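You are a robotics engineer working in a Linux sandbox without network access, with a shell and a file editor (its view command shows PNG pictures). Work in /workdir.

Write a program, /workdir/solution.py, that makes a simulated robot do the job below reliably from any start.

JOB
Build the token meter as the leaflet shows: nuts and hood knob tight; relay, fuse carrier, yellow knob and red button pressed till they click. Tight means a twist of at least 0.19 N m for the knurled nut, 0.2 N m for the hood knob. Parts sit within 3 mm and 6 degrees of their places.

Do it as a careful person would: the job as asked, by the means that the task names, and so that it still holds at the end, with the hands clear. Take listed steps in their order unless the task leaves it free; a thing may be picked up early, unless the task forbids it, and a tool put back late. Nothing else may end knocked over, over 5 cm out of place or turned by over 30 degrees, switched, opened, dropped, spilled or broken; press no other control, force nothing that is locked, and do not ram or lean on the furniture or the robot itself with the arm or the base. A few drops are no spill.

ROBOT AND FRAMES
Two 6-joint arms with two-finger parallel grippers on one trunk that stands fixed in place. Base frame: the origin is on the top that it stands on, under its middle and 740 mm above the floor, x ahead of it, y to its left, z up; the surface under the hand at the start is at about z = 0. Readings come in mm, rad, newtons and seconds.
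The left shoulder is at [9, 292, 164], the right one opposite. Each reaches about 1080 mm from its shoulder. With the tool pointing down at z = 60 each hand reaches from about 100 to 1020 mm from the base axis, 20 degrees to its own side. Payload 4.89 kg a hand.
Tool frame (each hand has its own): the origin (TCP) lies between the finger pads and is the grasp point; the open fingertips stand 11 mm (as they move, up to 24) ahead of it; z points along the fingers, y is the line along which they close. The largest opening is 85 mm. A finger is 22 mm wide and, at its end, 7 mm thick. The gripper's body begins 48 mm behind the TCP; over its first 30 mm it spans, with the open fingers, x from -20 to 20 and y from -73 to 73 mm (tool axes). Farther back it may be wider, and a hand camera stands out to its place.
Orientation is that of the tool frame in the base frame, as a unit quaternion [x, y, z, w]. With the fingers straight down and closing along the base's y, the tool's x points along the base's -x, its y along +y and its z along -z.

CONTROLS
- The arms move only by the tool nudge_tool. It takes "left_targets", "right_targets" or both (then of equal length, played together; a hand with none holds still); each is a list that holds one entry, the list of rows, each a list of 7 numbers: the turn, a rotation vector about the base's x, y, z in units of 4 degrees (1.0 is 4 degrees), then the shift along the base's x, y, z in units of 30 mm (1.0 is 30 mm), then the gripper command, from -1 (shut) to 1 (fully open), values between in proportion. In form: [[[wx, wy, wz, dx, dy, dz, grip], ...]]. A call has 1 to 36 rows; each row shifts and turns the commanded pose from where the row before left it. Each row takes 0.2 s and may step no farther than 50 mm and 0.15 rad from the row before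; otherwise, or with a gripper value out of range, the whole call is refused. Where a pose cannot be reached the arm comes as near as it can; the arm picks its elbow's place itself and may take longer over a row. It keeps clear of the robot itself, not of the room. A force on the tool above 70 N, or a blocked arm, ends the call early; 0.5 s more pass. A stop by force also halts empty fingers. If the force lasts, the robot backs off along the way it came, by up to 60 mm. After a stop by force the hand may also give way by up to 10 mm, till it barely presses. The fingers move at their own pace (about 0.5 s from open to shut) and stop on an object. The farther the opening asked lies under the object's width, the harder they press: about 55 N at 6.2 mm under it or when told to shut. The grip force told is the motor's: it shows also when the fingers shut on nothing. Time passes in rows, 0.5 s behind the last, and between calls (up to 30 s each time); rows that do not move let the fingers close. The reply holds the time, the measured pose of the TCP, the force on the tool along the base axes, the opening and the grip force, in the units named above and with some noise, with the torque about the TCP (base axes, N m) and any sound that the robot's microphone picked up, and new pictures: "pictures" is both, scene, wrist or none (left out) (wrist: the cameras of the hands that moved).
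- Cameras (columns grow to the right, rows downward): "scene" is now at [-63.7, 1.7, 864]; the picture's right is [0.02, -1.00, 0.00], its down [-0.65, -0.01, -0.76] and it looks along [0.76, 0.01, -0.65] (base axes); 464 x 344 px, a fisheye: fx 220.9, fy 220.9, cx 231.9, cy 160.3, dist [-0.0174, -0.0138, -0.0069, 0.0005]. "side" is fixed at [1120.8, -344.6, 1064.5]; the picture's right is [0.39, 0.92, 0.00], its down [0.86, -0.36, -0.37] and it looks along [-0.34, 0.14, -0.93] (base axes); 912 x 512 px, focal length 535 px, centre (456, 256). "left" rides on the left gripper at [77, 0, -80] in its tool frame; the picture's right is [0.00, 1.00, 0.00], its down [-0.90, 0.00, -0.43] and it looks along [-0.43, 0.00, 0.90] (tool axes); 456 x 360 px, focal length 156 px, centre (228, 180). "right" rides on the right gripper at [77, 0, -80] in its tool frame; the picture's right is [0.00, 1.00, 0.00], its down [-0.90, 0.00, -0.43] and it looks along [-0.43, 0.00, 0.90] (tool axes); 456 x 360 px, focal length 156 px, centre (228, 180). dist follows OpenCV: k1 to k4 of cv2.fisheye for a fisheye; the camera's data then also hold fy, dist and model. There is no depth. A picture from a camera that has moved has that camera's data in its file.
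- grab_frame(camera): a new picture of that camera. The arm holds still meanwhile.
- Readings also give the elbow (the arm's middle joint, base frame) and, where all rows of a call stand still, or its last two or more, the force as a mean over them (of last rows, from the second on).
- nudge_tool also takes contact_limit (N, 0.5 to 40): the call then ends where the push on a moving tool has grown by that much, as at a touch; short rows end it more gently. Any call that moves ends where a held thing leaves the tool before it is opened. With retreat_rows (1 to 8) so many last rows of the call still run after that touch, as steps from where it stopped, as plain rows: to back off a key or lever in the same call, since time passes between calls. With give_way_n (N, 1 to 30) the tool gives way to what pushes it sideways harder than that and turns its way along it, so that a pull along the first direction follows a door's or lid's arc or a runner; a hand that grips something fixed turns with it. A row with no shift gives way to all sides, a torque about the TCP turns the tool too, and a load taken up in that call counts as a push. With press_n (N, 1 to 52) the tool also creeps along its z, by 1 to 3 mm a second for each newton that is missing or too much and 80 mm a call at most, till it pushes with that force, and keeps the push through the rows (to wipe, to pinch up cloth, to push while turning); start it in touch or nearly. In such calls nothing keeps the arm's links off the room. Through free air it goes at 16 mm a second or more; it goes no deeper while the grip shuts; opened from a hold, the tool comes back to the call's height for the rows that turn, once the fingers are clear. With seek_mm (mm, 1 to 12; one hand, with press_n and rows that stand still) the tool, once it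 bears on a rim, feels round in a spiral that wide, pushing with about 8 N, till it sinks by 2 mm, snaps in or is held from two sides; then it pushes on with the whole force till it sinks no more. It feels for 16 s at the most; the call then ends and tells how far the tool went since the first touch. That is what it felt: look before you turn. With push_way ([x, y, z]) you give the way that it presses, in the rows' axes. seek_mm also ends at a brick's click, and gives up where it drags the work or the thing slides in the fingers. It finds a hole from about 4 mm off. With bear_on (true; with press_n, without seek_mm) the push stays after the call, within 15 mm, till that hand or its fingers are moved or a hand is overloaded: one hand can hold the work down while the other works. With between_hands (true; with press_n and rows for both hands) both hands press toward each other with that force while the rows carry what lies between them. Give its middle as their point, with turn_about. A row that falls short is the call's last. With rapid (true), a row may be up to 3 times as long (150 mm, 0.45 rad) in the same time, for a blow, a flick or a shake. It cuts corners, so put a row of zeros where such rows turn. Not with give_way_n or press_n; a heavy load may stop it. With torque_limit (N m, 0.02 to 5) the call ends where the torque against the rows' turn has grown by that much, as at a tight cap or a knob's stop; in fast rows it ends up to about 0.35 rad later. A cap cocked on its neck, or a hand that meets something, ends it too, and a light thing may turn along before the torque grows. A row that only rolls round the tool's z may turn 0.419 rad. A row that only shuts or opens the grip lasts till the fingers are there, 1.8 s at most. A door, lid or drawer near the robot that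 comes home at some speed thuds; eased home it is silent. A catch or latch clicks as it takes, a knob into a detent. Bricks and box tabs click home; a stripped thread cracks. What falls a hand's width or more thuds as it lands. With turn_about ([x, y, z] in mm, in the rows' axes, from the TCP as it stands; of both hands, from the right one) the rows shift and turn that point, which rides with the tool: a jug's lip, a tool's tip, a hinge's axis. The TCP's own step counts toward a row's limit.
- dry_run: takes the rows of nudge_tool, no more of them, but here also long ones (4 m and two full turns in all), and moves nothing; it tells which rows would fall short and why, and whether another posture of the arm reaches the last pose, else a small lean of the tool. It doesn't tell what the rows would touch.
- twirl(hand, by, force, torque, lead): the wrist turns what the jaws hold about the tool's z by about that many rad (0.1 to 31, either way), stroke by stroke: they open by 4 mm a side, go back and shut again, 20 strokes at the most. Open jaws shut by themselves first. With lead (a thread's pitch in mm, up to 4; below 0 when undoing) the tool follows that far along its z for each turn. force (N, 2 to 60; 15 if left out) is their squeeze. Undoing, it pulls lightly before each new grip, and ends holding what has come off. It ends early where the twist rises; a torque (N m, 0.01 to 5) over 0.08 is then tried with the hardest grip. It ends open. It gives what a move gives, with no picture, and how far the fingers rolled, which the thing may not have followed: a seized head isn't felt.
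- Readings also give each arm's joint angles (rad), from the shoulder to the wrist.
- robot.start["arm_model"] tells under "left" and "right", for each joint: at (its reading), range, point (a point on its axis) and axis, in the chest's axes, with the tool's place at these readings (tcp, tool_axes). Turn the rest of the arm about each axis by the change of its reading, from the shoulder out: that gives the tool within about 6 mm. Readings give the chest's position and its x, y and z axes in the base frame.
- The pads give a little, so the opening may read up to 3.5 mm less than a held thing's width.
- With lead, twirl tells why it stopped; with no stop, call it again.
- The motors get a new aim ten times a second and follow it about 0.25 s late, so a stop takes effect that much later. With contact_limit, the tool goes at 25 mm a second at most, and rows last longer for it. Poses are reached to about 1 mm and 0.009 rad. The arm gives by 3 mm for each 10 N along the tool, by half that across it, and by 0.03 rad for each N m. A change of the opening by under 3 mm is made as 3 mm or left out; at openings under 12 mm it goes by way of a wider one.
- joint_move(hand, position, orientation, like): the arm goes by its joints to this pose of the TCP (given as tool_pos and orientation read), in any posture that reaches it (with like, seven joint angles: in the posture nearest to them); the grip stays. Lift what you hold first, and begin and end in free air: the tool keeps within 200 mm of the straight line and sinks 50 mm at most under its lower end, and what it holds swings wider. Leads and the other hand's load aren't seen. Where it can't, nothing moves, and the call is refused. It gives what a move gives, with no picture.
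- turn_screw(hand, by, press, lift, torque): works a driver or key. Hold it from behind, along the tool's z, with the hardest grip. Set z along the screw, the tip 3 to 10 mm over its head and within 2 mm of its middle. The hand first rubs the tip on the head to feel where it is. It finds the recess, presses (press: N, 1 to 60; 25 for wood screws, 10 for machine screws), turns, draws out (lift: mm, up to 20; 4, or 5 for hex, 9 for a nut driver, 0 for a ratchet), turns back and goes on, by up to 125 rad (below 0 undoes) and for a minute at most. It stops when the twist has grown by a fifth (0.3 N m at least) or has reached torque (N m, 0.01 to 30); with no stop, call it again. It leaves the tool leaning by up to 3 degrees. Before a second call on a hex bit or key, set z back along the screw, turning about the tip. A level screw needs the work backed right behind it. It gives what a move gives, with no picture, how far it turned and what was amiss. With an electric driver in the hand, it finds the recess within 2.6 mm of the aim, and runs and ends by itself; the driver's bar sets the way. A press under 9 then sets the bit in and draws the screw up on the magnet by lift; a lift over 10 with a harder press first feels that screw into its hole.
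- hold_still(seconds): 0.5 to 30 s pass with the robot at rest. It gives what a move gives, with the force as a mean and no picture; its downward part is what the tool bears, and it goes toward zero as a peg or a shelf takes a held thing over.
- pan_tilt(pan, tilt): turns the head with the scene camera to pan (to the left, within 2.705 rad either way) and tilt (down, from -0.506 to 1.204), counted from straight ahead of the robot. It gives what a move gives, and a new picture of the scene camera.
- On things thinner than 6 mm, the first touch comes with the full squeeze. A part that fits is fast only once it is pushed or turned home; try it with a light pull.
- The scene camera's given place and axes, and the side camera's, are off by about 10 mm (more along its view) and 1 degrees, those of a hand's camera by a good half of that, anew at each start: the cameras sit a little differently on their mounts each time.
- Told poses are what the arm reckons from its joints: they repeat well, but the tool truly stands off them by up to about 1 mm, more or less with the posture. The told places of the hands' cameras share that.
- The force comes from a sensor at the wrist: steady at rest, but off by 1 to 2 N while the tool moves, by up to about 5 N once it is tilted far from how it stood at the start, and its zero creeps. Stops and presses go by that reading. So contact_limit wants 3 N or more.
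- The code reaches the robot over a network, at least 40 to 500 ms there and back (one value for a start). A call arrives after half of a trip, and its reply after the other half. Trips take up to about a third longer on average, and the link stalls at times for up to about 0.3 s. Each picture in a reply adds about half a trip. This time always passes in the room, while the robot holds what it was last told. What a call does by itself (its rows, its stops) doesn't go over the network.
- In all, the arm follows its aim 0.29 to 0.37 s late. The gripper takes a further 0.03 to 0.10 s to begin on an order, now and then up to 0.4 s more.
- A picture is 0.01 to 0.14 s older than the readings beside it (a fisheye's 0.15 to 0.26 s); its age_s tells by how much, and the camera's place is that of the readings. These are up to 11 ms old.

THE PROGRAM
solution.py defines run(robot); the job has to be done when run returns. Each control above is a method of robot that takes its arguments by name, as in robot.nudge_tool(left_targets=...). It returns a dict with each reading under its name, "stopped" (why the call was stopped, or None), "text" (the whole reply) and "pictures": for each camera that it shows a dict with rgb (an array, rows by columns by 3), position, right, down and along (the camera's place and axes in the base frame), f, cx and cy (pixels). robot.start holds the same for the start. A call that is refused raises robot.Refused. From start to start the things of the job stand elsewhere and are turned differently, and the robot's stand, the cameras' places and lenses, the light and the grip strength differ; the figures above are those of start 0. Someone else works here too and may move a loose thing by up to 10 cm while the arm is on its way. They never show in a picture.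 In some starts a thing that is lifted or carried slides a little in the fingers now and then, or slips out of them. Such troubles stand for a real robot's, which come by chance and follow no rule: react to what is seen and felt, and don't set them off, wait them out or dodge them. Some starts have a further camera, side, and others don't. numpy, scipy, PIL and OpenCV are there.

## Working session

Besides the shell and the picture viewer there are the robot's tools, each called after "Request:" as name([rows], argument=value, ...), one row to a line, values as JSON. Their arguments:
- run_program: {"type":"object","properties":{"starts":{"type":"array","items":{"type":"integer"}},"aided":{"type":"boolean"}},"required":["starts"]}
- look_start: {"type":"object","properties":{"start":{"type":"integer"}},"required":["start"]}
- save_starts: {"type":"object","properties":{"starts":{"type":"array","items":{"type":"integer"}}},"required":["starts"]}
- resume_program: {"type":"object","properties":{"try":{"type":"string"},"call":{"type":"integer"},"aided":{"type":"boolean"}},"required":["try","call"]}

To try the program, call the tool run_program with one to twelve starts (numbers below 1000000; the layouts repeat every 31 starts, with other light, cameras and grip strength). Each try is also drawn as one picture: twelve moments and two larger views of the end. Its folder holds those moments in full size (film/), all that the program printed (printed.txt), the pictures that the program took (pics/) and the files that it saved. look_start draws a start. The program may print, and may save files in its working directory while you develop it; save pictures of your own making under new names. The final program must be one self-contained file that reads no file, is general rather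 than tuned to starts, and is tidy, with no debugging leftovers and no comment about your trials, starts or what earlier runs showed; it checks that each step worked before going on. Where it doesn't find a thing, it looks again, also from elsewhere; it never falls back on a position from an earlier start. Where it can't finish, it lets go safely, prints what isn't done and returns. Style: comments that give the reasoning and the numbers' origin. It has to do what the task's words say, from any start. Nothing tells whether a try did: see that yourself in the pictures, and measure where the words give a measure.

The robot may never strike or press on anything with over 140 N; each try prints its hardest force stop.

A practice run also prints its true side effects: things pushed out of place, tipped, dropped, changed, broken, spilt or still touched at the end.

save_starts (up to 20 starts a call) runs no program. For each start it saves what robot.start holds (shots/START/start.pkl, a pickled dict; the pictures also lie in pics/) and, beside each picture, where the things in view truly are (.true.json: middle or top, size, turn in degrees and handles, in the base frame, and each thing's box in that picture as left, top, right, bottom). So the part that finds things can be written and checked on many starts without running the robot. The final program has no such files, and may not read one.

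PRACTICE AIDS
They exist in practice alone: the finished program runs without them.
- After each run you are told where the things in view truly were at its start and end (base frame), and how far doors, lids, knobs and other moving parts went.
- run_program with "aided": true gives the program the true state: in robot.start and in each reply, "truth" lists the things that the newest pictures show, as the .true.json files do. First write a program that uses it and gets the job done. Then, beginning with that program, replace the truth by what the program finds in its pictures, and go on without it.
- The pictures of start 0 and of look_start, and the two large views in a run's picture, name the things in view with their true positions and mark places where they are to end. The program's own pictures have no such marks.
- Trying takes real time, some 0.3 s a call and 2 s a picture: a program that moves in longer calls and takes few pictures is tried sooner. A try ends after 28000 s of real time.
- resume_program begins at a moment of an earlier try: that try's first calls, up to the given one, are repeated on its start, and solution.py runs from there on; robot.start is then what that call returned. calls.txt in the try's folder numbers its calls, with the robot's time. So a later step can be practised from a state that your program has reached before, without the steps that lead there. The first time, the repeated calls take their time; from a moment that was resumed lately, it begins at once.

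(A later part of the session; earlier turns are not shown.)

```bash
cd /workdir
cat > dev/st.py <<'E'
import re,sys,glob,collections
D=collections.defaultdict(list)
for f in sorted(glob.glob(f'/workdir/runs/{sys.argv[1]}_start*/log.txt'),key=lambda f:int(re.search(r'start(\d+)',f)[1])):
    s=re.search(r'start(\d+)',f)[1]; k=None
    if s in sys.argv[2:]: continue
    for l in open(f):
        m=re.search(r'STEP (\d+) (.*)',l)
        if m: k=m[1]+' '+m[2]; D[k].append(s+':')
        m=re.search(r'\] (lowered again|lowered|sought|pressed|eased) \[(.*?)\]',l)
        if m: D[k][-1]+={'lowered':'','lowered again':'>','sought':'s','pressed':'p','eased':'e'}[m[1]]+('%.1f'%float(m[2].split()[2]) if m[1]!='sought' else '')
        if 'heard' in l and k: D[k][-1]+=re.search(r'heard: (\w)',l)[1].upper()
for k,v in D.items(): print(k,' '.join(v))
E
python3 dev/st.py 016 7; grep -v nudge runs/016_start7/log.txt | head -22 | cut -c1-130; grep -h heard runs/016_start*/text.txt | sort | uniq -c
```

```text
0 transformer 0:6.4s>-0.0 1:-0.5 2:7.3s>-0.7 4:0.1 5:-0.2 6:-0.6 8:-0.8 9:0.3 10:-0.4 11:-1.0 12:-0.7
1 timer board 0:-0.7 1:-0.5 2:6.3s>-0.1 4:0.3 5: 6:-0.6 8:-0.1 9:0.1 10:-0.0 11:-1.1 12:0.0
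2 relay 0:7.0Sp-0.7e-0.7 1:7.0Sp-3.4e-3.4 2:7.9Sp-0.2e-0.2 4:7.0Sp-0.3e-0.3 5:6.9Sp-3.2e-3.3 6:7.1Sp-0.9e-0.9 8:8.2Sp-0.9e-0.9 9:8.1Sp-0.1e-0.1 10:7.4Sp-1.6e-1.6 11:T 12:7.4Sp-0.3e-0.3
3 fuse carrier 0:7.6Sp-6.5e-6.5 1:6.6Sp-6.0e-6.2 2:6.4Sp-7.9e-7.9 4:7.1Sp-3.7e-4.0 5:5.1Sp-6.6e-7.0 6:5.5Sp-7.2e-7.2 8:6.3Sp-6.9e-6.9 9:7.3Sp-6.8e-6.8 10:7.2Sp-4.7e-4.8 11:6.7Sp-3.6e-3.8 12:6.6Sp-1.6e-1.6
4 token track 0:-0.8 1:0.6 2:0.4 4:0.1 5:37.9s>-1.6 6:-0.8 8:-0.1 9:-1.0 10:-0.1 11: 12:0.1
5 magnet 0:-0.7 1:6.2s>-1.1 2:-0.3 4:6.5s>-0.4 5:6.2s>-1.1 6:-0.7 8:6.6s>4.6 9:-1.9 10:5.9s>-1.0 11:-5.0 12:6.3s>-0.5
6 gauge rail 0:-0.6 1:7.3s>-0.8 2:-0.7 4:-0.6 5:5.6s>-1.0 6:-0.1 8:6.0s>-0.7 9:-0.4 10:-0.6 11:-3.9 12:-0.5
7 track cover 0:-0.4 1:15.4s>-0.6 2:-0.2 4:0.4 5:-0.3 6:-0.1 8:15.4s>1.9 9:3.0s>1.8 10:-0.2 11:-4.8 12:0.0
8 knurled nut 0:5.0 1:4.8 2:11.7s>5.8 4:5.6 5:5.7 6:5.5 8:5.0 9:5.6 10:5.3 11:5.2 12:5.1
9 knurled nut 0:10.2s>4.9 1:11.0s>4.9 2:11.7s>5.6 4:5.1 5:4.7 6:5.4 8:4.9 9:5.1 10:5.1 11:4.9 12:4.8
10 cash cup 0:-3.9 1:2.4s>-2.4 2:-1.9 4:2.8s>-2.2 5:-2.3 6:-1.9 8:3.9s>-2.0 9:9.1s>9.3 10:-1.1 11:-1.9 12:-1.1
11 hood 0:-0.9 1: 2:-0.9 4:-1.1 5:0.5 6:0.0 8:-0.3 9:36.6s>34.9 10:0.3 11:0.1 12:-0.2
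12 hood knob 0:4.7 2:5.6 4:5.5 5:5.2 6:5.4 8:5.2 9:23.1s>22.9 10:5.8 11:5.3 12:9.6s>4.6
13 red button 0:10.7s>-1.0Sp-10.3e-10.3 2:11.0s>-0.5Sp-9.4e-9.4 4:-0.8Sp-8.5e-8.5 5:-0.3Sp-8.0e-8.0 6:-0.1Sp-8.4e-8.4 8:-0.2Sp-7.7e-7.6 9: 10:-0.4Sp-8.0e-8.0 11:-2.0Sp-11.3e-11.3 12:-0.6Sp-10.2e-10.1
14 yellow knob 0:SP6.8Sp-10.9e-10.9 2:-0.4Sp-10.1e-10.1 4:6.8Sp-9.7e-9.6 5:SP0.8Sp-7.3e-7.3 6:-3.7Sp-7.6e-7.6 8:-2.0Sp-8.1e-8.1 10:0.4Sp-8.7e-8.7 11:S-1.0p-7.8e-7.8 12:SP0.6Sp-9.1e-9.1
[1] mount right [-7.37 -3.48  0.83  0.6   0.03  0.5 ] 0.74
[2] mount left [-3.55 -1.7   1.43  1.04 -0.53 -0.14] 0.83
[9] plate [-0.48  0.1  -0.42  0.07  0.07 -0.18 -0.75  0.97  0.03] 0.32
[9] STEP 0 transformer
[9] plan transformer right -10 30 False [ 935. -358.    0.    0.    0.  -31.] [ 910. -340.    0.    0.    0.  -60.]
[11] refine transformer [-0.54 -0.05 -0.24 -0.46] 0.7
[12] refine transformer [ 0.19 -0.09 -0.16 -0.83] 0.72
[14] settle 1 [ 0.2  -0.48  0.3 ] 0.14
[16] held [-0.48  0.27 -0.   -0.13  0.21  0.04]
[18] in hand transformer [-1.88 -0.15  1.82  0.05  0.82 -0.09] 0.76
[18]    sunk [-0.98] 0.58
[19] set down -1.14
[21] plan transformer right 0 36 True [ 908.94 -339.6     0.      0.      0.    -60.  ] [ 826.08 -300.72    8.      0.      0.    
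[23] refine transformer [-0.36  0.61 -0.25 -0.19] 0.77
[24] refine transformer [-0.01  0.11  0.28 -0.48] 0.78
[28] settle 2 [-0.28 -0.69 -0.34] 0.6
[30] held [-0.15  0.08 -0.56 -0.36 -0.02  0.37]
[32] in hand transformer [-2.42 -0.12  2.29 -0.08  2.34 -0.07] 0.66
[32]    sunk [0.95] 0.65
[32] meter [-0.19 -0.65 -0.01  0.02] 0.33 [ 784.67 -210.94    0.02    0.      0.     90.02]
[36] settle 2 [-0.83 -0.08  0.39] 0.37
[37] lowered [-0.63 -0.08  7.29]
      3 heard: pop
     42 heard: snap
      1 heard: thud
```

```bash
cd /workdir && ls && wc -l src/*.py dev/*
```

```text
build.py
dev
pics
runs
shots
solution.py
src
start0
summ.py
    93 src/m1_geometry.py
   196 src/m2_parts.py
   114 src/m3_edges.py
   180 src/m4_planning.py
   188 src/m5_grasps.py
    87 src/m6_hand.py
    72 src/m7_bench.py
   170 src/m8_job.py
    51 dev/aided.py
    36 dev/ba.py
    42 dev/base.py
    45 dev/c1.py
    23 dev/c2.py
    20 dev/cam.py
    24 dev/crops.py
    56 dev/dimfit.py
    14 dev/e1.py
    24 dev/e2.py
    66 dev/e3.py
    29 dev/e4.py
    58 dev/e5.py
    36 dev/e6.py
    25 dev/e7.py
    19 dev/f_fing.py
    43 dev/f_parts.py
    24 dev/f_plate.py
    12 dev/f_plate2.py
    32 dev/hooks.py
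    59 dev/kin.py
    17 dev/lib.py
    12 dev/mkstate.py
     8 dev/mkworld.py
    17 dev/mont.py
     1 dev/opt.py
    74 dev/plate_d.pkl
   145 dev/plate_d2.pkl
     2 dev/plates.pkl
    25 dev/plates.py
    22 dev/r1.py
    12 dev/st.py
     1 dev/state.py
    18 dev/sv.py
     6 dev/t1.py
    19 dev/t2.py
    25 dev/t3.py
     6 dev/truth.py
     5 dev/v1.py
   108 dev/vis0.py
     2 dev/world.txt
    19 dev/x1.py
  2382 total
```

```bash
cd /workdir && cat src/m1_geometry.py src/m2_parts.py
```

```text
"""Builds the token meter in the leaflet's order, guided by the hand cameras and the wrist forces.

Lengths are in mm, angles in degrees, forces in N. A pose is a 4 x 4 matrix.
"""
import itertools
import math
from dataclasses import dataclass, field

import cv2
import numpy as np
from scipy.spatial.transform import Rotation


class Trouble(Exception):
    """A step did not work out. The message says what was seen or felt."""


# ---------------------------------------------------------------- geometry

def pose(position=(0, 0, 0), axes=np.eye(3)):
    T = np.eye(4)
    T[:3, :3], T[:3, 3] = axes, position
    return T


def turn(axis, angle):
    return pose(axes=Rotation.from_euler(axis, angle, degrees=True).as_matrix())


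def shift(x=0.0, y=0.0, z=0.0):
    return pose((x, y, z))


def flat(x, y, yaw=0.0, z=0.0):
    return shift(x, y, z) @ turn('z', yaw)


def nudged(T, step):
    """T shifted along its own axes by step[:3] and turned about them by step[3:]."""
    return T @ pose(step[:3], Rotation.from_rotvec(np.radians(step[3:])).as_matrix())


def change(A, B):
    """The step by which A is nudged to B."""
    T = inv(A) @ B
    return np.r_[T[:3, 3], Rotation.from_matrix(T[:3, :3]).as_rotvec(degrees=True)]


def inv(T):
    return np.linalg.inv(T)


def apply(T, points):
    return np.asarray(points, float) @ T[:3, :3].T + T[:3, 3]


def unit(v):
    return v / np.maximum(np.linalg.norm(v, axis=-1, keepdims=True), 1e-9)


def yaw_of(T):
    return math.degrees(math.atan2(T[1, 0], T[0, 0]))


def apart(A, B):
    """Distance and angle between two poses."""
    return (np.linalg.norm(A[:3, 3] - B[:3, 3]),
            math.degrees(Rotation.from_matrix(A[:3, :3].T @ B[:3, :3]).magnitude()))


def box(x, y, size_x, size_y, z0, z1):
    """An upright box, as its lowest and its highest corner."""
    return (x - size_x / 2, y - size_y / 2, z0, x + size_x / 2, y + size_y / 2, z1)


def loop(x, y, size_x, size_y, z):
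    """The four sides of a level rectangle."""
    corners = [(x + i * size_x / 2, y + j * size_y / 2, z)
               for i, j in ((-1, -1), (1, -1), (1, 1), (-1, 1))]
    return [(corners[k - 1], corners[k]) for k in range(4)]


def box_lines(b):
    outline = ((b[0] + b[3]) / 2, (b[1] + b[4]) / 2, b[3] - b[0], b[4] - b[1])
    low, high = loop(*outline, b[2]), loop(*outline, b[5])
    return low + high + [(a[0], c[0]) for a, c in zip(low, high)]


def walls(x, y, size_x, size_y, thick, z0, z1):
    """The four boxes that make an open frame."""
    dx, dy = (size_x - thick) / 2, (size_y - thick) / 2
    return ([box(x + s * dx, y, thick, size_y, z0, z1) for s in (-1, 1)]
            + [box(x, y + s * dy, size_x, thick, z0, z1) for s in (-1, 1)])


# ---------------------------------------------------------------- the parts

class Shape:
    """What a camera can see of a thing.

    boxes and upright rods (x, y, radius, z0, z1) are solids with sharp edges; fill are boxes that
    only hide; lines and level rings (x, y, radius, z) are further edges.
    """

    def __init__(self, boxes=(), rods=(), lines=(), rings=(), fill=()):
        self.boxes = np.array([*boxes, *fill], float).reshape(-1, 6)
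        self.rods = np.array(rods, float).reshape(-1, 5)
        self.lines = np.array([*(line for b in boxes for line in box_lines(b)), *lines], float)
        self.rings = [*rings, *((x, y, r, z) for x, y, r, *ends in rods for z in ends)]

    def edges(self, eye, spacing):
        """Points along the edges as seen from eye, and the edges' directions there."""
        lines = list(self.lines)
        for x, y, r, *ends in self.rods:
            d = eye[:2] - (x, y)
            if np.hypot(*d) > 1.2 * r:
                for s in (-1, 1):
                    a = math.atan2(d[1], d[0]) + s * math.acos(r / np.hypot(*d))
                    lines.append(np.array([(x + r * math.cos(a), y + r * math.sin(a), z)
                                           for z in ends]))
        points, tangents = [], []
        for a, b in lines:
            count = round(np.linalg.norm(b - a) / spacing)
            points.append(np.linspace(a, b, count + 2)[1:-1])
            tangents.append(np.tile(unit(b - a), (count, 1)))
        for x, y, r, z in self.rings:
            a = np.linspace(0, 2 * np.pi, max(8, round(2 * np.pi * r / spacing)), endpoint=False)
            points.append(np.c_[x + r * np.cos(a), y + r * np.sin(a), 0 * a + z])
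            tangents.append(np.c_[-np.sin(a), np.cos(a), 0 * a])
        return np.vstack(points), np.vstack(tangents)

    def hides(self, eye, points, grow=-0.15):
        """Whether the solids, grown by that much, stand between the eye and each point."""
        rays = points - eye
        rays = np.where(np.abs(rays) < 1e-9, 1e-9, rays)[:, None]
        a, b = (self.boxes[:, :3] - grow - eye) / rays, (self.boxes[:, 3:] + grow - eye) / rays
        enter, leave = np.minimum(a, b).max(-1), np.maximum(a, b).min(-1)
        hidden = (np.maximum(enter, 0) < np.minimum(leave, 1)).any(-1)
        centres = self.rods[:, :2] - eye[:2]
        level = (rays[..., :2] ** 2).sum(-1)
        middle = (rays[..., :2] * centres).sum(-1) / level
        miss = ((centres ** 2).sum(-1) - (self.rods[:, 2] + grow) ** 2) / level
        half = np.sqrt(np.maximum(middle ** 2 - miss, 0))
        a, b = ((self.rods[:, k] + s * grow - eye[2]) / rays[..., 2] for k, s in ((3, -1), (4, 1)))
        enter = np.maximum(middle - half, np.minimum(a, b))
        leave = np.minimum(middle + half, np.maximum(a, b))
        return hidden | (np.maximum(enter, 0) < np.minimum(leave, 1)).any(-1)


@dataclass(frozen=True)
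class Grip:
    """Fingers that close along an axis of the part, with their tips so high above its foot."""
    axis: str
    width: float
    tips: float
    x: float = 0.0
    y: float = 0.0


@dataclass(eq=False)
class Kind:
    """A kind of part. Its frame lies in the middle of its foot, as it stands in the meter."""
    name: str
    size: tuple
    shape: Shape
    grips: tuple = ()       # the first one leaves room for the fingers inside the meter
    turns: tuple = (0, 180)  # yaws at which it is the same
    bulk: list = None       # boxes to keep clear of

    def __post_init__(self):
        self.bulk = self.bulk or [box(0, 0, *self.size[:2], 0, self.size[2])]


def block(name, size, tips):
    """A plug-in block with a lead-in bevel round its foot."""
    x, y, z = size
    lines = loop(0, 0, x - 2.4, y - 2.4, 0)
    return Kind(name, size, Shape([box(0, 0, x, y, 1.2, z)], lines=lines),
                (Grip('x', x, tips), Grip('y', y, tips)))


def knob(name, width, height, tips, bore=None):
    rings = [(0, 0, bore / 2, z) for z in (0, height)] if bore else []
    return Kind(name, (width, width, height), Shape(rods=[(0, 0, width / 2, 0, height)], rings=rings),
                (Grip('y', width, tips),), ROUND)


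ROUND = tuple(range(0, 360, 15))
STUDS = ((15, 30), (95, 46))
SHAFT, POST, ROD = (-88, 0), (-25, 0), (100, -3)
RIMS = ((-90, -42, 40.4, 34.4), (-45, -42, 24.2, 30.2), (-8, -42, 16.2, 28.2))
STANDOFFS = ((-104, 56), (-36, 56), (-104, 24), (-36, 24))

PLATE = Kind('back plate', (248, 158, 8), Shape(
    [box(0, 0, 248, 158, 0, 8)]
    + [box(i * 115.3, j * 70.2, 5.6, 5.6, 8, 19.6) for i in (-1, 1) for j in (-1, 1)],
    [(*at, 4.15, 8, 16) for at in STANDOFFS] + [(*at, 1.8, 16, 22.5) for at in STANDOFFS[:3]]
    + [(*at, 3, 8, 48) for at in STUDS]
    + [(*SHAFT, 6.6, 8, 16), (*SHAFT, 3, 16, 84), (*POST, 3.7, 8, 64), (*POST, 3, 64, 82),
       (*ROD, 6.2, 8, 14), (*ROD, 3, 14, 84)],
    [line for x, y, a, b in RIMS
     for line in box_lines(box(x, y, a, b, 8, 16)) + loop(x, y, a - 3, b - 3, 16)],
    fill=[wall for rim in RIMS for wall in walls(*rim, 1.5, 8, 16)]),
    turns=(0,),
    bulk=[box(0, 0, 248, 158, 0, 24), *(box(*at, 8, 8, 0, 50) for at in STUDS),
          *(box(*at, 8, 8, 0, 86) for at in (SHAFT, POST, ROD))])

TRANSFORMER = Kind('transformer', (36, 30, 32), Shape(
    [box(0, 0, 36, 30, 0, 26)], lines=loop(0, 0, 18, 29.5, 32),
    fill=[box(0, 0, 18, 29.5, 26, 31.5)]), (Grip('x', 36, 11), Grip('y', 30, 14)))
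BOARD = Kind('timer board', (80, 44, 26), Shape(
    [box(0, 0, 80, 44, 0, 2), box(0, 0, 41, 21, 2, 26), box(-31.3, 0, 9, 14, 2, 4)],
    [(31, -5, 2.5, 2, 11), (31, -13, 2.5, 2, 11)],
    rings=[(x + 70, y - 40, 2.8, 2) for x, y in STANDOFFS[:3]]),
    (Grip('x', 41, 13), Grip('y', 21, 10)), (0,),
    [box(0, 0, 80, 44, 0, 3), box(0, 0, 41, 21, 0, 26), box(31, -9, 5, 13, 0, 11)])
RELAY = block('relay', (20, 26, 32), 19)
FUSE = block('fuse carrier', (12, 24, 30), 16)
TRACK = Kind('token track', (100, 42, 24), Shape(
    [box(0, 0, 60, 42, 0, 12), box(-40, 0, 20, 42, 0, 24), box(40, 0, 20, 42, 0, 24)],
    [(-18, -12, 2, 12, 19), (4, -12, 2, 12, 19)],
    rings=[(-40, -8, 3.5, 24), (40, 8, 3.5, 24), (12, 9, 7.5, 12)]),
    (Grip('y', 42, 2), Grip('x', 20, 14, 40), Grip('x', 20, 14, -40)), (0,),
    [box(0, 0, 100, 42, 0, 12), box(-40, 0, 20, 42, 0, 24), box(40, 0, 20, 42, 0, 24)])
MAGNET = knob('magnet', 14, 18, 8.5)
RAIL = Kind('gauge rail', (36, 12, 11), Shape(
    [box(0, 0, 36, 12, 0, 11)], rings=[(x, 0, 2.4, 11) for x in (-11, 11)]),
    (Grip('y', 12, 2), Grip('x', 36, 2)))
COVER = Kind('track cover', (100, 42, 18), Shape(
    [box(0, 0, 28, 12, 4, 18)], lines=loop(0, 0, 100, 42, 4),
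    rings=[(-40, -8, 3.5, 4), (40, 8, 3.5, 4)]),
    (Grip('y', 12, 6), Grip('x', 28, 6)), bulk=[box(0, 0, 100, 42, 0, 4), box(0, 0, 28, 12, 0, 18)])
NUT = Kind('knurled nut', (24.8, 24.8, 15), Shape(
    rods=[(0, 0, 7, 0, 6), (0, 0, 12.2, 6, 15)], rings=[(0, 0, 3.4, 15)]),
    (Grip('y', 24.8, 7),), ROUND)
CUP = Kind('cash cup', (80, 44, 40), Shape(
    lines=loop(0, 0, 80, 44, 0) + loop(0, 0, 80, 44, 40) + loop(0, 0, 76, 40, 40),
    fill=walls(0, 0, 80, 44, 2, 0, 40)),
    (Grip('y', 44, 15), Grip('y', 44, 26), Grip('x', 80, 24)))
HOOD = Kind('hood', (244, 154, 81), Shape(
    [box(0, 0, 244, 154, 0, 61), box(36, 0, 28, 54, 61, 81)],
    lines=loop(-70, 40, 50, 28, 61) + loop(36, 0, 4.8, 29.5, 81),
    rings=[(*at, 4.5, 61) for at in (SHAFT, POST, ROD)]),
    (Grip('x', 30, 63, 36),), (0,), [box(0, 0, 244, 154, 0, 61), box(36, 0, 30, 56, 0, 81)])
HOOD_KNOB = knob('hood knob', 26.6, 18, 5)
BUTTON = knob('red button', 18, 18, 5)
MINUTES_KNOB = knob('yellow knob', 24.4, 18, 5)

# The leaflet's frame lies under the middle of its lower edge, with x toward the reader. It is an
# A3 board that leans back by 30 degrees on a foot.
LEAFLET_BOARD = shift(z=8) @ turn('y', -30)
LEAFLET = Kind('leaflet', (2, 420, 297), Shape([box(-1, 0, 2, 420, 0, 297)]), turns=(0,),
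               bulk=[box(-2, 0, 6, 424, 0, 298)])


@dataclass(eq=False)
class Thing:
    kind: Kind
    pose: np.ndarray
    fitted: bool = False


@dataclass
class Step:
    """A part, its place in the plate's frame, and how far above that it first meets its seat."""
    kind: Kind
    place: np.ndarray
    entry: float
    finish: str = 'set'
    engaged: float = 0.0


STEPS = [
    Step(TRANSFORMER, shift(-90, -42, 8), 8),
    Step(BOARD, shift(-70, 40, 16), 8),
    Step(RELAY, shift(-45, -42, 8), 9, 'click', 8),
    Step(FUSE, shift(-8, -42, 8), 9, 'click', 8),
    Step(TRACK, shift(55, 38, 8), 42),
    Step(MAGNET, shift(67, 47, 13), 7),
    Step(RAIL, shift(48, 26, 20), 8),
    Step(COVER, shift(55, 38, 32), 18),
    Step(NUT, shift(*STUDS[0], 36), 12, 'screw', 6.5),
    Step(NUT, shift(*STUDS[1], 36), 12, 'screw', 6.5),
    Step(CUP, shift(62, -42, 8), 6),
    Step(HOOD, shift(0, 0, 8), 20),
    Step(HOOD_KNOB, shift(*POST, 69), 14, 'screw', 7),
    Step(BUTTON, shift(*ROD, 72), 13, 'click', 7),
    Step(MINUTES_KNOB, shift(*SHAFT, 72), 13, 'click', 7),
]
```

```bash
cd /workdir && cat src/m3_edges.py src/m4_planning.py
```

```text
# ---------------------------------------------------------------- fitting edges in pictures

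def sample(image, pixels):
    """The colours at any array of picture positions, interpolated."""
    count = pixels.size // 2
    grid = np.resize((pixels - 0.5).astype(np.float32), (count // 1024 + 1, 1024, 2))
    found = cv2.remap(image, grid, None, cv2.INTER_LINEAR, borderMode=cv2.BORDER_REPLICATE)
    return found.reshape(-1, 3)[:count].reshape(*pixels.shape[:-1], 3)


def edge_offsets(image, pixels, normals, reach):
    """How far along each normal the best edge lies, and how much it is to be trusted (0 to 1)."""
    steps = np.arange(-reach - 1.0, reach + 1.01, 0.5)
    line = pixels[:, None] + steps[:, None] * normals[:, None]
    along = (normals[:, ::-1] * (1, -1))[:, None]
    profile = sum(sample(image, line + k * along) for k in (-1, 0, 1)) / 3
    slope = np.linalg.norm(profile[:, 2:] - profile[:, :-2], axis=-1)
    low, middle, high = slope[:, :-2], slope[:, 1:-1], slope[:, 2:]
    at = steps[2:-2]
    peaks = np.where((middle >= low) & (middle > high), middle, 0)
    best = np.arange(len(pixels)), (peaks * np.exp(-(at / reach) ** 2)).argmax(1)
    low, middle, high = low[best], middle[best], high[best]
    vertex = np.clip(0.25 * (high - low) / np.maximum(2 * middle - low - high, 1e-3), -0.5, 0.5)
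    # The grain alone gives slopes of about 5 grey levels a pixel.
    return at[best[1]] + vertex, np.clip((peaks[best] - 5) / 20, 0, 1)


def hand_shape(gap):
    """The fingers, their slanting links and the palm, as they stand in the camera's way."""
    g, t = gap / 2, fingertip(gap)
    links = [box(0, s * y, 39, 17, z - 8, z + 8)
             for s in (-1, 1) for y, z in np.linspace((13, -78), (g + 8, t - 45), 5)]
    outer = [box(0, s * (g + 36), 27, 44, -100, t - 52) for s in (-1, 1)]
    return Shape(fill=finger_boxes(gap) + links + outer + [box(0, 0, 60, 76, -90, -66)])


def pad_edges(gap):
    """The sharp edges of the two pads that face the camera."""
    g, t = gap / 2 + 0.13, fingertip(gap) + 0.65
    return Shape(lines=[line for s in (-1, 1) for a, b in [(s * g, s * (g + 6.7))] for line in (
        ((11, a, t - 37.5), (11, a, t - 3)), ((11, b, t - 37.5), (11, b, t - 3)),
        ((11, a, t - 37.5), (11, b, t - 37.5)), ((11, a, t - 3), (11, b, t - 3)),
        ((-11, a, t - 37.5), (-11, a, t - 3)), ((-8, a, t), (8, a, t)))])


class View:
    """The newest picture of a hand's camera."""

    def __init__(self, hand):
        picture = hand.reply['pictures'][hand.side]
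        self.rgb = picture['rgb'].astype(np.float32)
        self.focal, self.centre = picture['f'], np.array([picture['cx'], picture['cy']])
        axes = np.array([picture[name] for name in ('right', 'down', 'along')]).T
        self.told = pose(picture['position'], Rotation.from_matrix(axes).as_matrix())
        self.hand, self.tool, self.gap = hand, hand.tool, hand.gap
        self.fingers = hand_shape(self.gap)

    @property
    def camera(self):
        return self.told @ self.hand.mount

    def project(self, points):
        camera = self.camera
        local = (points - camera[:3, 3]) @ camera[:3, :3]
        return self.focal * local[..., :2] / np.maximum(local[..., 2:], 1) + self.centre

    def shows(self, points, screens):
        """Whether each point lies in the picture and behind none of the (pose, shape) screens."""
        shown = (np.abs(self.project(points) - self.centre) < self.centre - 4).all(-1)
        for T, shape in screens:
            back = inv(T)
            shown[shown] = ~shape.hides(apply(back, self.camera[:3, 3]),
                                        apply(back, points[shown]), 0.8)
        return shown

    def edge_points(self, shape, T, screens):
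        """The visible edge points of a shape in the pose T, their pixels and their normals."""
        eye = apply(inv(T), self.camera[:3, 3])
        points, tangents = shape.edges(eye, 2 * np.linalg.norm(eye) / self.focal)
        shown = ~shape.hides(eye, points) & self.shows(apply(T, points), screens)
        points, tangents = points[shown], tangents[shown]
        pixels = self.project(apply(T, points))
        along = unit(self.project(apply(T, points + 0.1 * tangents)) - pixels)
        return points, pixels, along[:, ::-1] * (1, -1)


def align(sights, spread, reaches):
    """Finds the numbers with which the edges of shapes fall on the edges in pictures.

    sights(numbers) lists (view, shape, pose, screens). The numbers start at 0 and are expected
    within spread. Each round looks for edges within its reach, in pixels. Returns the numbers
    and the share of the visible edges that was found.
    """
    numbers, prior = np.zeros(len(spread)), 0.25 / np.square(spread)
    for reach in reaches:
        varied = [sights(numbers + step) for step in 0.01 * np.eye(len(numbers))]
        slopes, found = [], []
        for k, (view, shape, T, screens) in enumerate(sights(numbers)):
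            points, pixels, normals = view.edge_points(shape, T, screens)
            if len(points):
                moved = np.array([view.project(apply(other[k][2], points)) for other in varied])
                slopes.append(((moved - pixels) * normals).sum(-1).T / 0.01)
                found.append(edge_offsets(view.rgb, pixels, normals, reach))
        if not slopes:
            return numbers, 0.0
        slopes, (offsets, trust), step = np.vstack(slopes), np.hstack(found), 0 * numbers
        for _ in range(6):
            weights = trust / (1 + ((offsets - slopes @ step) / (0.25 * reach)) ** 2)
            step = np.linalg.solve(slopes.T @ (slopes * weights[:, None]) + np.diag(prior),
                                   slopes.T @ (weights * offsets) - prior * numbers)
        numbers = numbers + step
    return numbers, float(np.mean(trust * (np.abs(offsets - slopes @ step) < 0.7)))


# ---------------------------------------------------------------- reach and clearance

DOWN = turn('y', 180)   # fingers straight down, camera on the robot's side
CLEAR = 3.0             # least room between the hand and a thing that it is not to touch


def fingertip(gap):
    """How far the tips stand ahead of the TCP: they swing on links, 11 mm open, 24 mm shut."""
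    return math.sqrt(57.5 ** 2 - (gap / 2 - 5.5) ** 2) - 33


def finger_boxes(gap):
    """The pad with its narrower end, its backing and the link behind it, in the tool frame."""
    g, t = gap / 2, fingertip(gap)
    return [b for s in (-1, 1) for b in (box(0, s * (g + 3.5), 22, 7, t - 38, t - 3),
                                         box(0, s * (g + 3.5), 16, 7, t - 3, t),
                                         box(0, s * (g + 10.5), 16, 7, t - 38, t - 7),
                                         box(0, s * (g + 16), 27, 32, t - 58, t - 38))]


# The gripper's body, its neck and the camera, each with some 3 mm to spare.
HAND_BOXES = [box(0, 0, 44, 150, -100, -47), box(0, 0, 120, 90, -160, -77),
              box(70, 0, 66, 48, -121, -79)]


def arm_posture(side, tools):
    """Solves the arm for a stack of tool poses.

    Returns its links as (start, end, radius), the wrist's roll and the slack to its nearest limit.
    The lengths and side offsets are those of robot.start['arm_model'].
    """
    inward = 1.0 if side == 'right' else -1.0
    base = np.array([60.0, -420.0 * inward, 164.0])
    x, z, tcp = tools[:, :3, 0], tools[:, :3, 2], tools[:, :3, 3]
    wrist = tcp - 242 * z
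    d = wrist - base
    radius = np.hypot(d[:, 0], d[:, 1])
    swing = np.arctan2(d[:, 1], d[:, 0]) - inward * np.arcsin(134 / np.maximum(radius, 134))
    ahead = np.c_[np.cos(swing), np.sin(swing), 0 * swing]
    across = np.c_[-np.sin(swing), np.cos(swing), 0 * swing]
    axis = unit(np.cross(z, across))
    knuckle = wrist - 100 * axis
    out, up = ((knuckle - base) * ahead).sum(1), knuckle[:, 2] - base[2]
    span = np.hypot(out, up)
    bend = np.arccos(np.clip((span ** 2 + 425 ** 2 - 392 ** 2) / (2 * 425 * span), -1, 1))
    rise = (np.arctan2(up, out) + bend)[:, None]
    elbow = base + 425 * (np.cos(rise) * ahead + np.sin(rise) * (0, 0, 1))
    roll = np.degrees(np.arctan2(-(x * np.cross(z, axis)).sum(1), -(x * axis).sum(1)))
    # Near full stretch (817) the elbow drops fast, and the wrist rolls 175 degrees at most.
    slack = np.minimum(np.minimum(span - 250, 812 - span), 2 * (172 - np.abs(roll)))
    n = inward * across
    links = [(base + 138 * n, elbow + 138 * n, 78), (elbow + 10 * n, elbow + 150 * n, 76),
             (elbow + 7 * n, knuckle - 127 * n, 44), (knuckle - 135 * n, knuckle, 50),
             (knuckle - 15 * axis, wrist, 50), (wrist - 15 * z, tcp - 140 * z, 48)]
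    return links, roll, slack


class Solids:
    """Boxes in any pose, gathered from (pose, boxes) pairs."""

    def __init__(self, groups):
        boxes = [(T, np.array(b, float)) for T, group in groups for b in group]
        self.centres = np.array([apply(T, (b[:3] + b[3:]) / 2) for T, b in boxes])
        self.axes = np.array([T[:3, :3] for T, _ in boxes])
        self.halves = np.array([(b[3:] - b[:3]) / 2 for _, b in boxes])

    def lowest(self, frames):
        """The lowest height of these boxes as they ride on each of the frames."""
        up = frames[:, 2, :3]
        hang = (np.abs(up @ self.axes) * self.halves[:, None]).sum(-1)
        return (self.centres @ up.T - hang).min(0) + frames[:, 2, 3]

    def distance_to_points(self, points):
        local = (points.reshape(-1, 3) - self.centres[:, None]) @ self.axes
        outside = np.maximum(np.abs(local) - self.halves[:, None], 0)
        return np.sqrt((outside ** 2).sum(-1).min(0)).reshape(points.shape[:-1])

    def distance_to_solids(self, others, frames):
        """A lower bound on the distance to the others, as they ride on each of the frames."""
        least = np.full(len(frames), np.inf)
        for centre, axes, half in zip(others.centres, others.axes, others.halves):
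            at, axes = frames[:, :3, :3] @ centre + frames[:, :3, 3], frames[:, :3, :3] @ axes
            d = self.centres - at[:, None]
            mixed = np.abs(axes.transpose(0, 2, 1)[:, None] @ self.axes)
            there = np.abs(d @ axes) - half - np.einsum('nbij,bj->nbi', mixed, self.halves)
            here = np.abs(np.einsum('nbi,bij->nbj', d, self.axes)) - self.halves - half @ mixed
            gaps = [(np.maximum(side, 0) ** 2).sum(-1) for side in (there, here)]
            least = np.minimum(least, np.sqrt(np.maximum(*gaps).min(1)))
        return least


def clearance(side, tools, gap, room, load=()):
    """Room left round the arm, the hand and its load at each tool pose; below 0 out of reach."""
    tools = np.reshape(tools, (-1, 4, 4))
    links, _, least = arm_posture(side, tools)
    reaches = least > 0
    if reaches.any():
        hand = Solids([(np.eye(4), finger_boxes(gap) + HAND_BOXES), *load])
        # The fingertips and the load may come right down to the mat.
        free = np.minimum(room.distance_to_solids(hand, tools[reaches]),
                          hand.lowest(tools[reaches]) + 3 * CLEAR)
        for start, end, radius in links:
            count = 16 if np.linalg.norm(end[0] - start[0]) > 200 else 4
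            points = np.linspace(start[reaches], end[reaches], count)
            distance = np.minimum(room.distance_to_points(points), points[..., 2] + 20)
            free = np.minimum(free, distance.min(0) - radius)
        least[reaches] = np.minimum(least[reaches], free)
    return least


def to_chart(side, tool):
    """A tool pose as position, lean and yaw, with the yaw counted on through the wrist's range.

    A straight line in these six numbers never winds the wrist past its stop.
    """
    z = tool[:3, 2]
    lean = unit(np.array([z[1], -z[0], 0.0])) * math.acos(np.clip(-z[2], -1, 1))
    yaw = yaw_of(pose(axes=Rotation.from_rotvec(-lean).as_matrix()) @ tool @ DOWN)
    rough = -arm_posture(side, tool[None])[1][0]
    return np.r_[tool[:3, 3], np.degrees(lean[:2]), rough + (yaw - rough + 180) % 360 - 180]


def from_chart(points):
    lean = Rotation.from_rotvec(np.radians(np.c_[points[:, 3:5], np.zeros(len(points))]))
    tools = np.tile(np.eye(4), (len(points), 1, 1))
    tools[:, :3, :3] = (lean * Rotation.from_euler('z', points[:, 5:], degrees=True)).as_matrix()
    tools[:, :3, 3] = points[:, :3]
    return tools @ DOWN


def steps_between(a, b, stride, twist):
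    """Even steps from a to b on the chart, without a itself."""
    count = max(np.linalg.norm((b - a)[:3]) / stride, np.linalg.norm((b - a)[3:]) / twist, 1)
    return np.linspace(a, b, math.ceil(count) + 1)[1:]


def route(side, start, goal, gap, room, load=()):
    """Corners on the chart of a free way from start to goal, or None.

    The wanted room grows with the distance from either end, so the hand leaves and arrives
    closely but travels well above everything.
    """
    a, b = to_chart(side, start), to_chart(side, goal)
    at_ends = np.clip(clearance(side, [start, goal], gap, room, load) - 1, 0, CLEAR)

    def is_free(corners, wanted):
        for p, q in zip(corners, corners[1:]):
            points = steps_between(p, q, 12, 4)
            way = [np.linalg.norm(points - end, axis=1) for end in (a, b)]
            need = np.minimum(np.minimum(*(c + 0.12 * w for c, w in zip(at_ends, way))), wanted)
            if (clearance(side, from_chart(points), gap, room, load) < need).any():
                return False
        return True

    def raised(p, z):
        return np.r_[p[:2], max(p[2], z), p[3:]]

    def drawn_in(p, z):
        return raised(p, z) - (0.4 * max(z - p[2], 0), 0, 0, 0, 0, 0)

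    def candidates():
        if np.linalg.norm((a - b)[:2]) < 60 or min(a[2], b[2]) > 150:
            yield [a, b]
        for z in (160, 200, 130, 250, 310):
            yield [a, raised(a, z), raised(b, z), b]
            yield [a, drawn_in(a, z), drawn_in(b, z), b]
        random = np.random.default_rng(0)
        for _ in range(150):
            p, q = (end + random.normal((0, 0, 50, 0, 0, 0), (25, 25, 30, 6, 6, 10))
                    for end in (a, b))
            middle = random.normal(raised((a + b) / 2, 220), (60, 60, 50, 10, 10, 25))
            yield [a, p, middle, q, b]

    for wanted in (20, 2 * CLEAR):
        for corners in candidates():
            if is_free(corners, wanted):
                return corners
    return None
```

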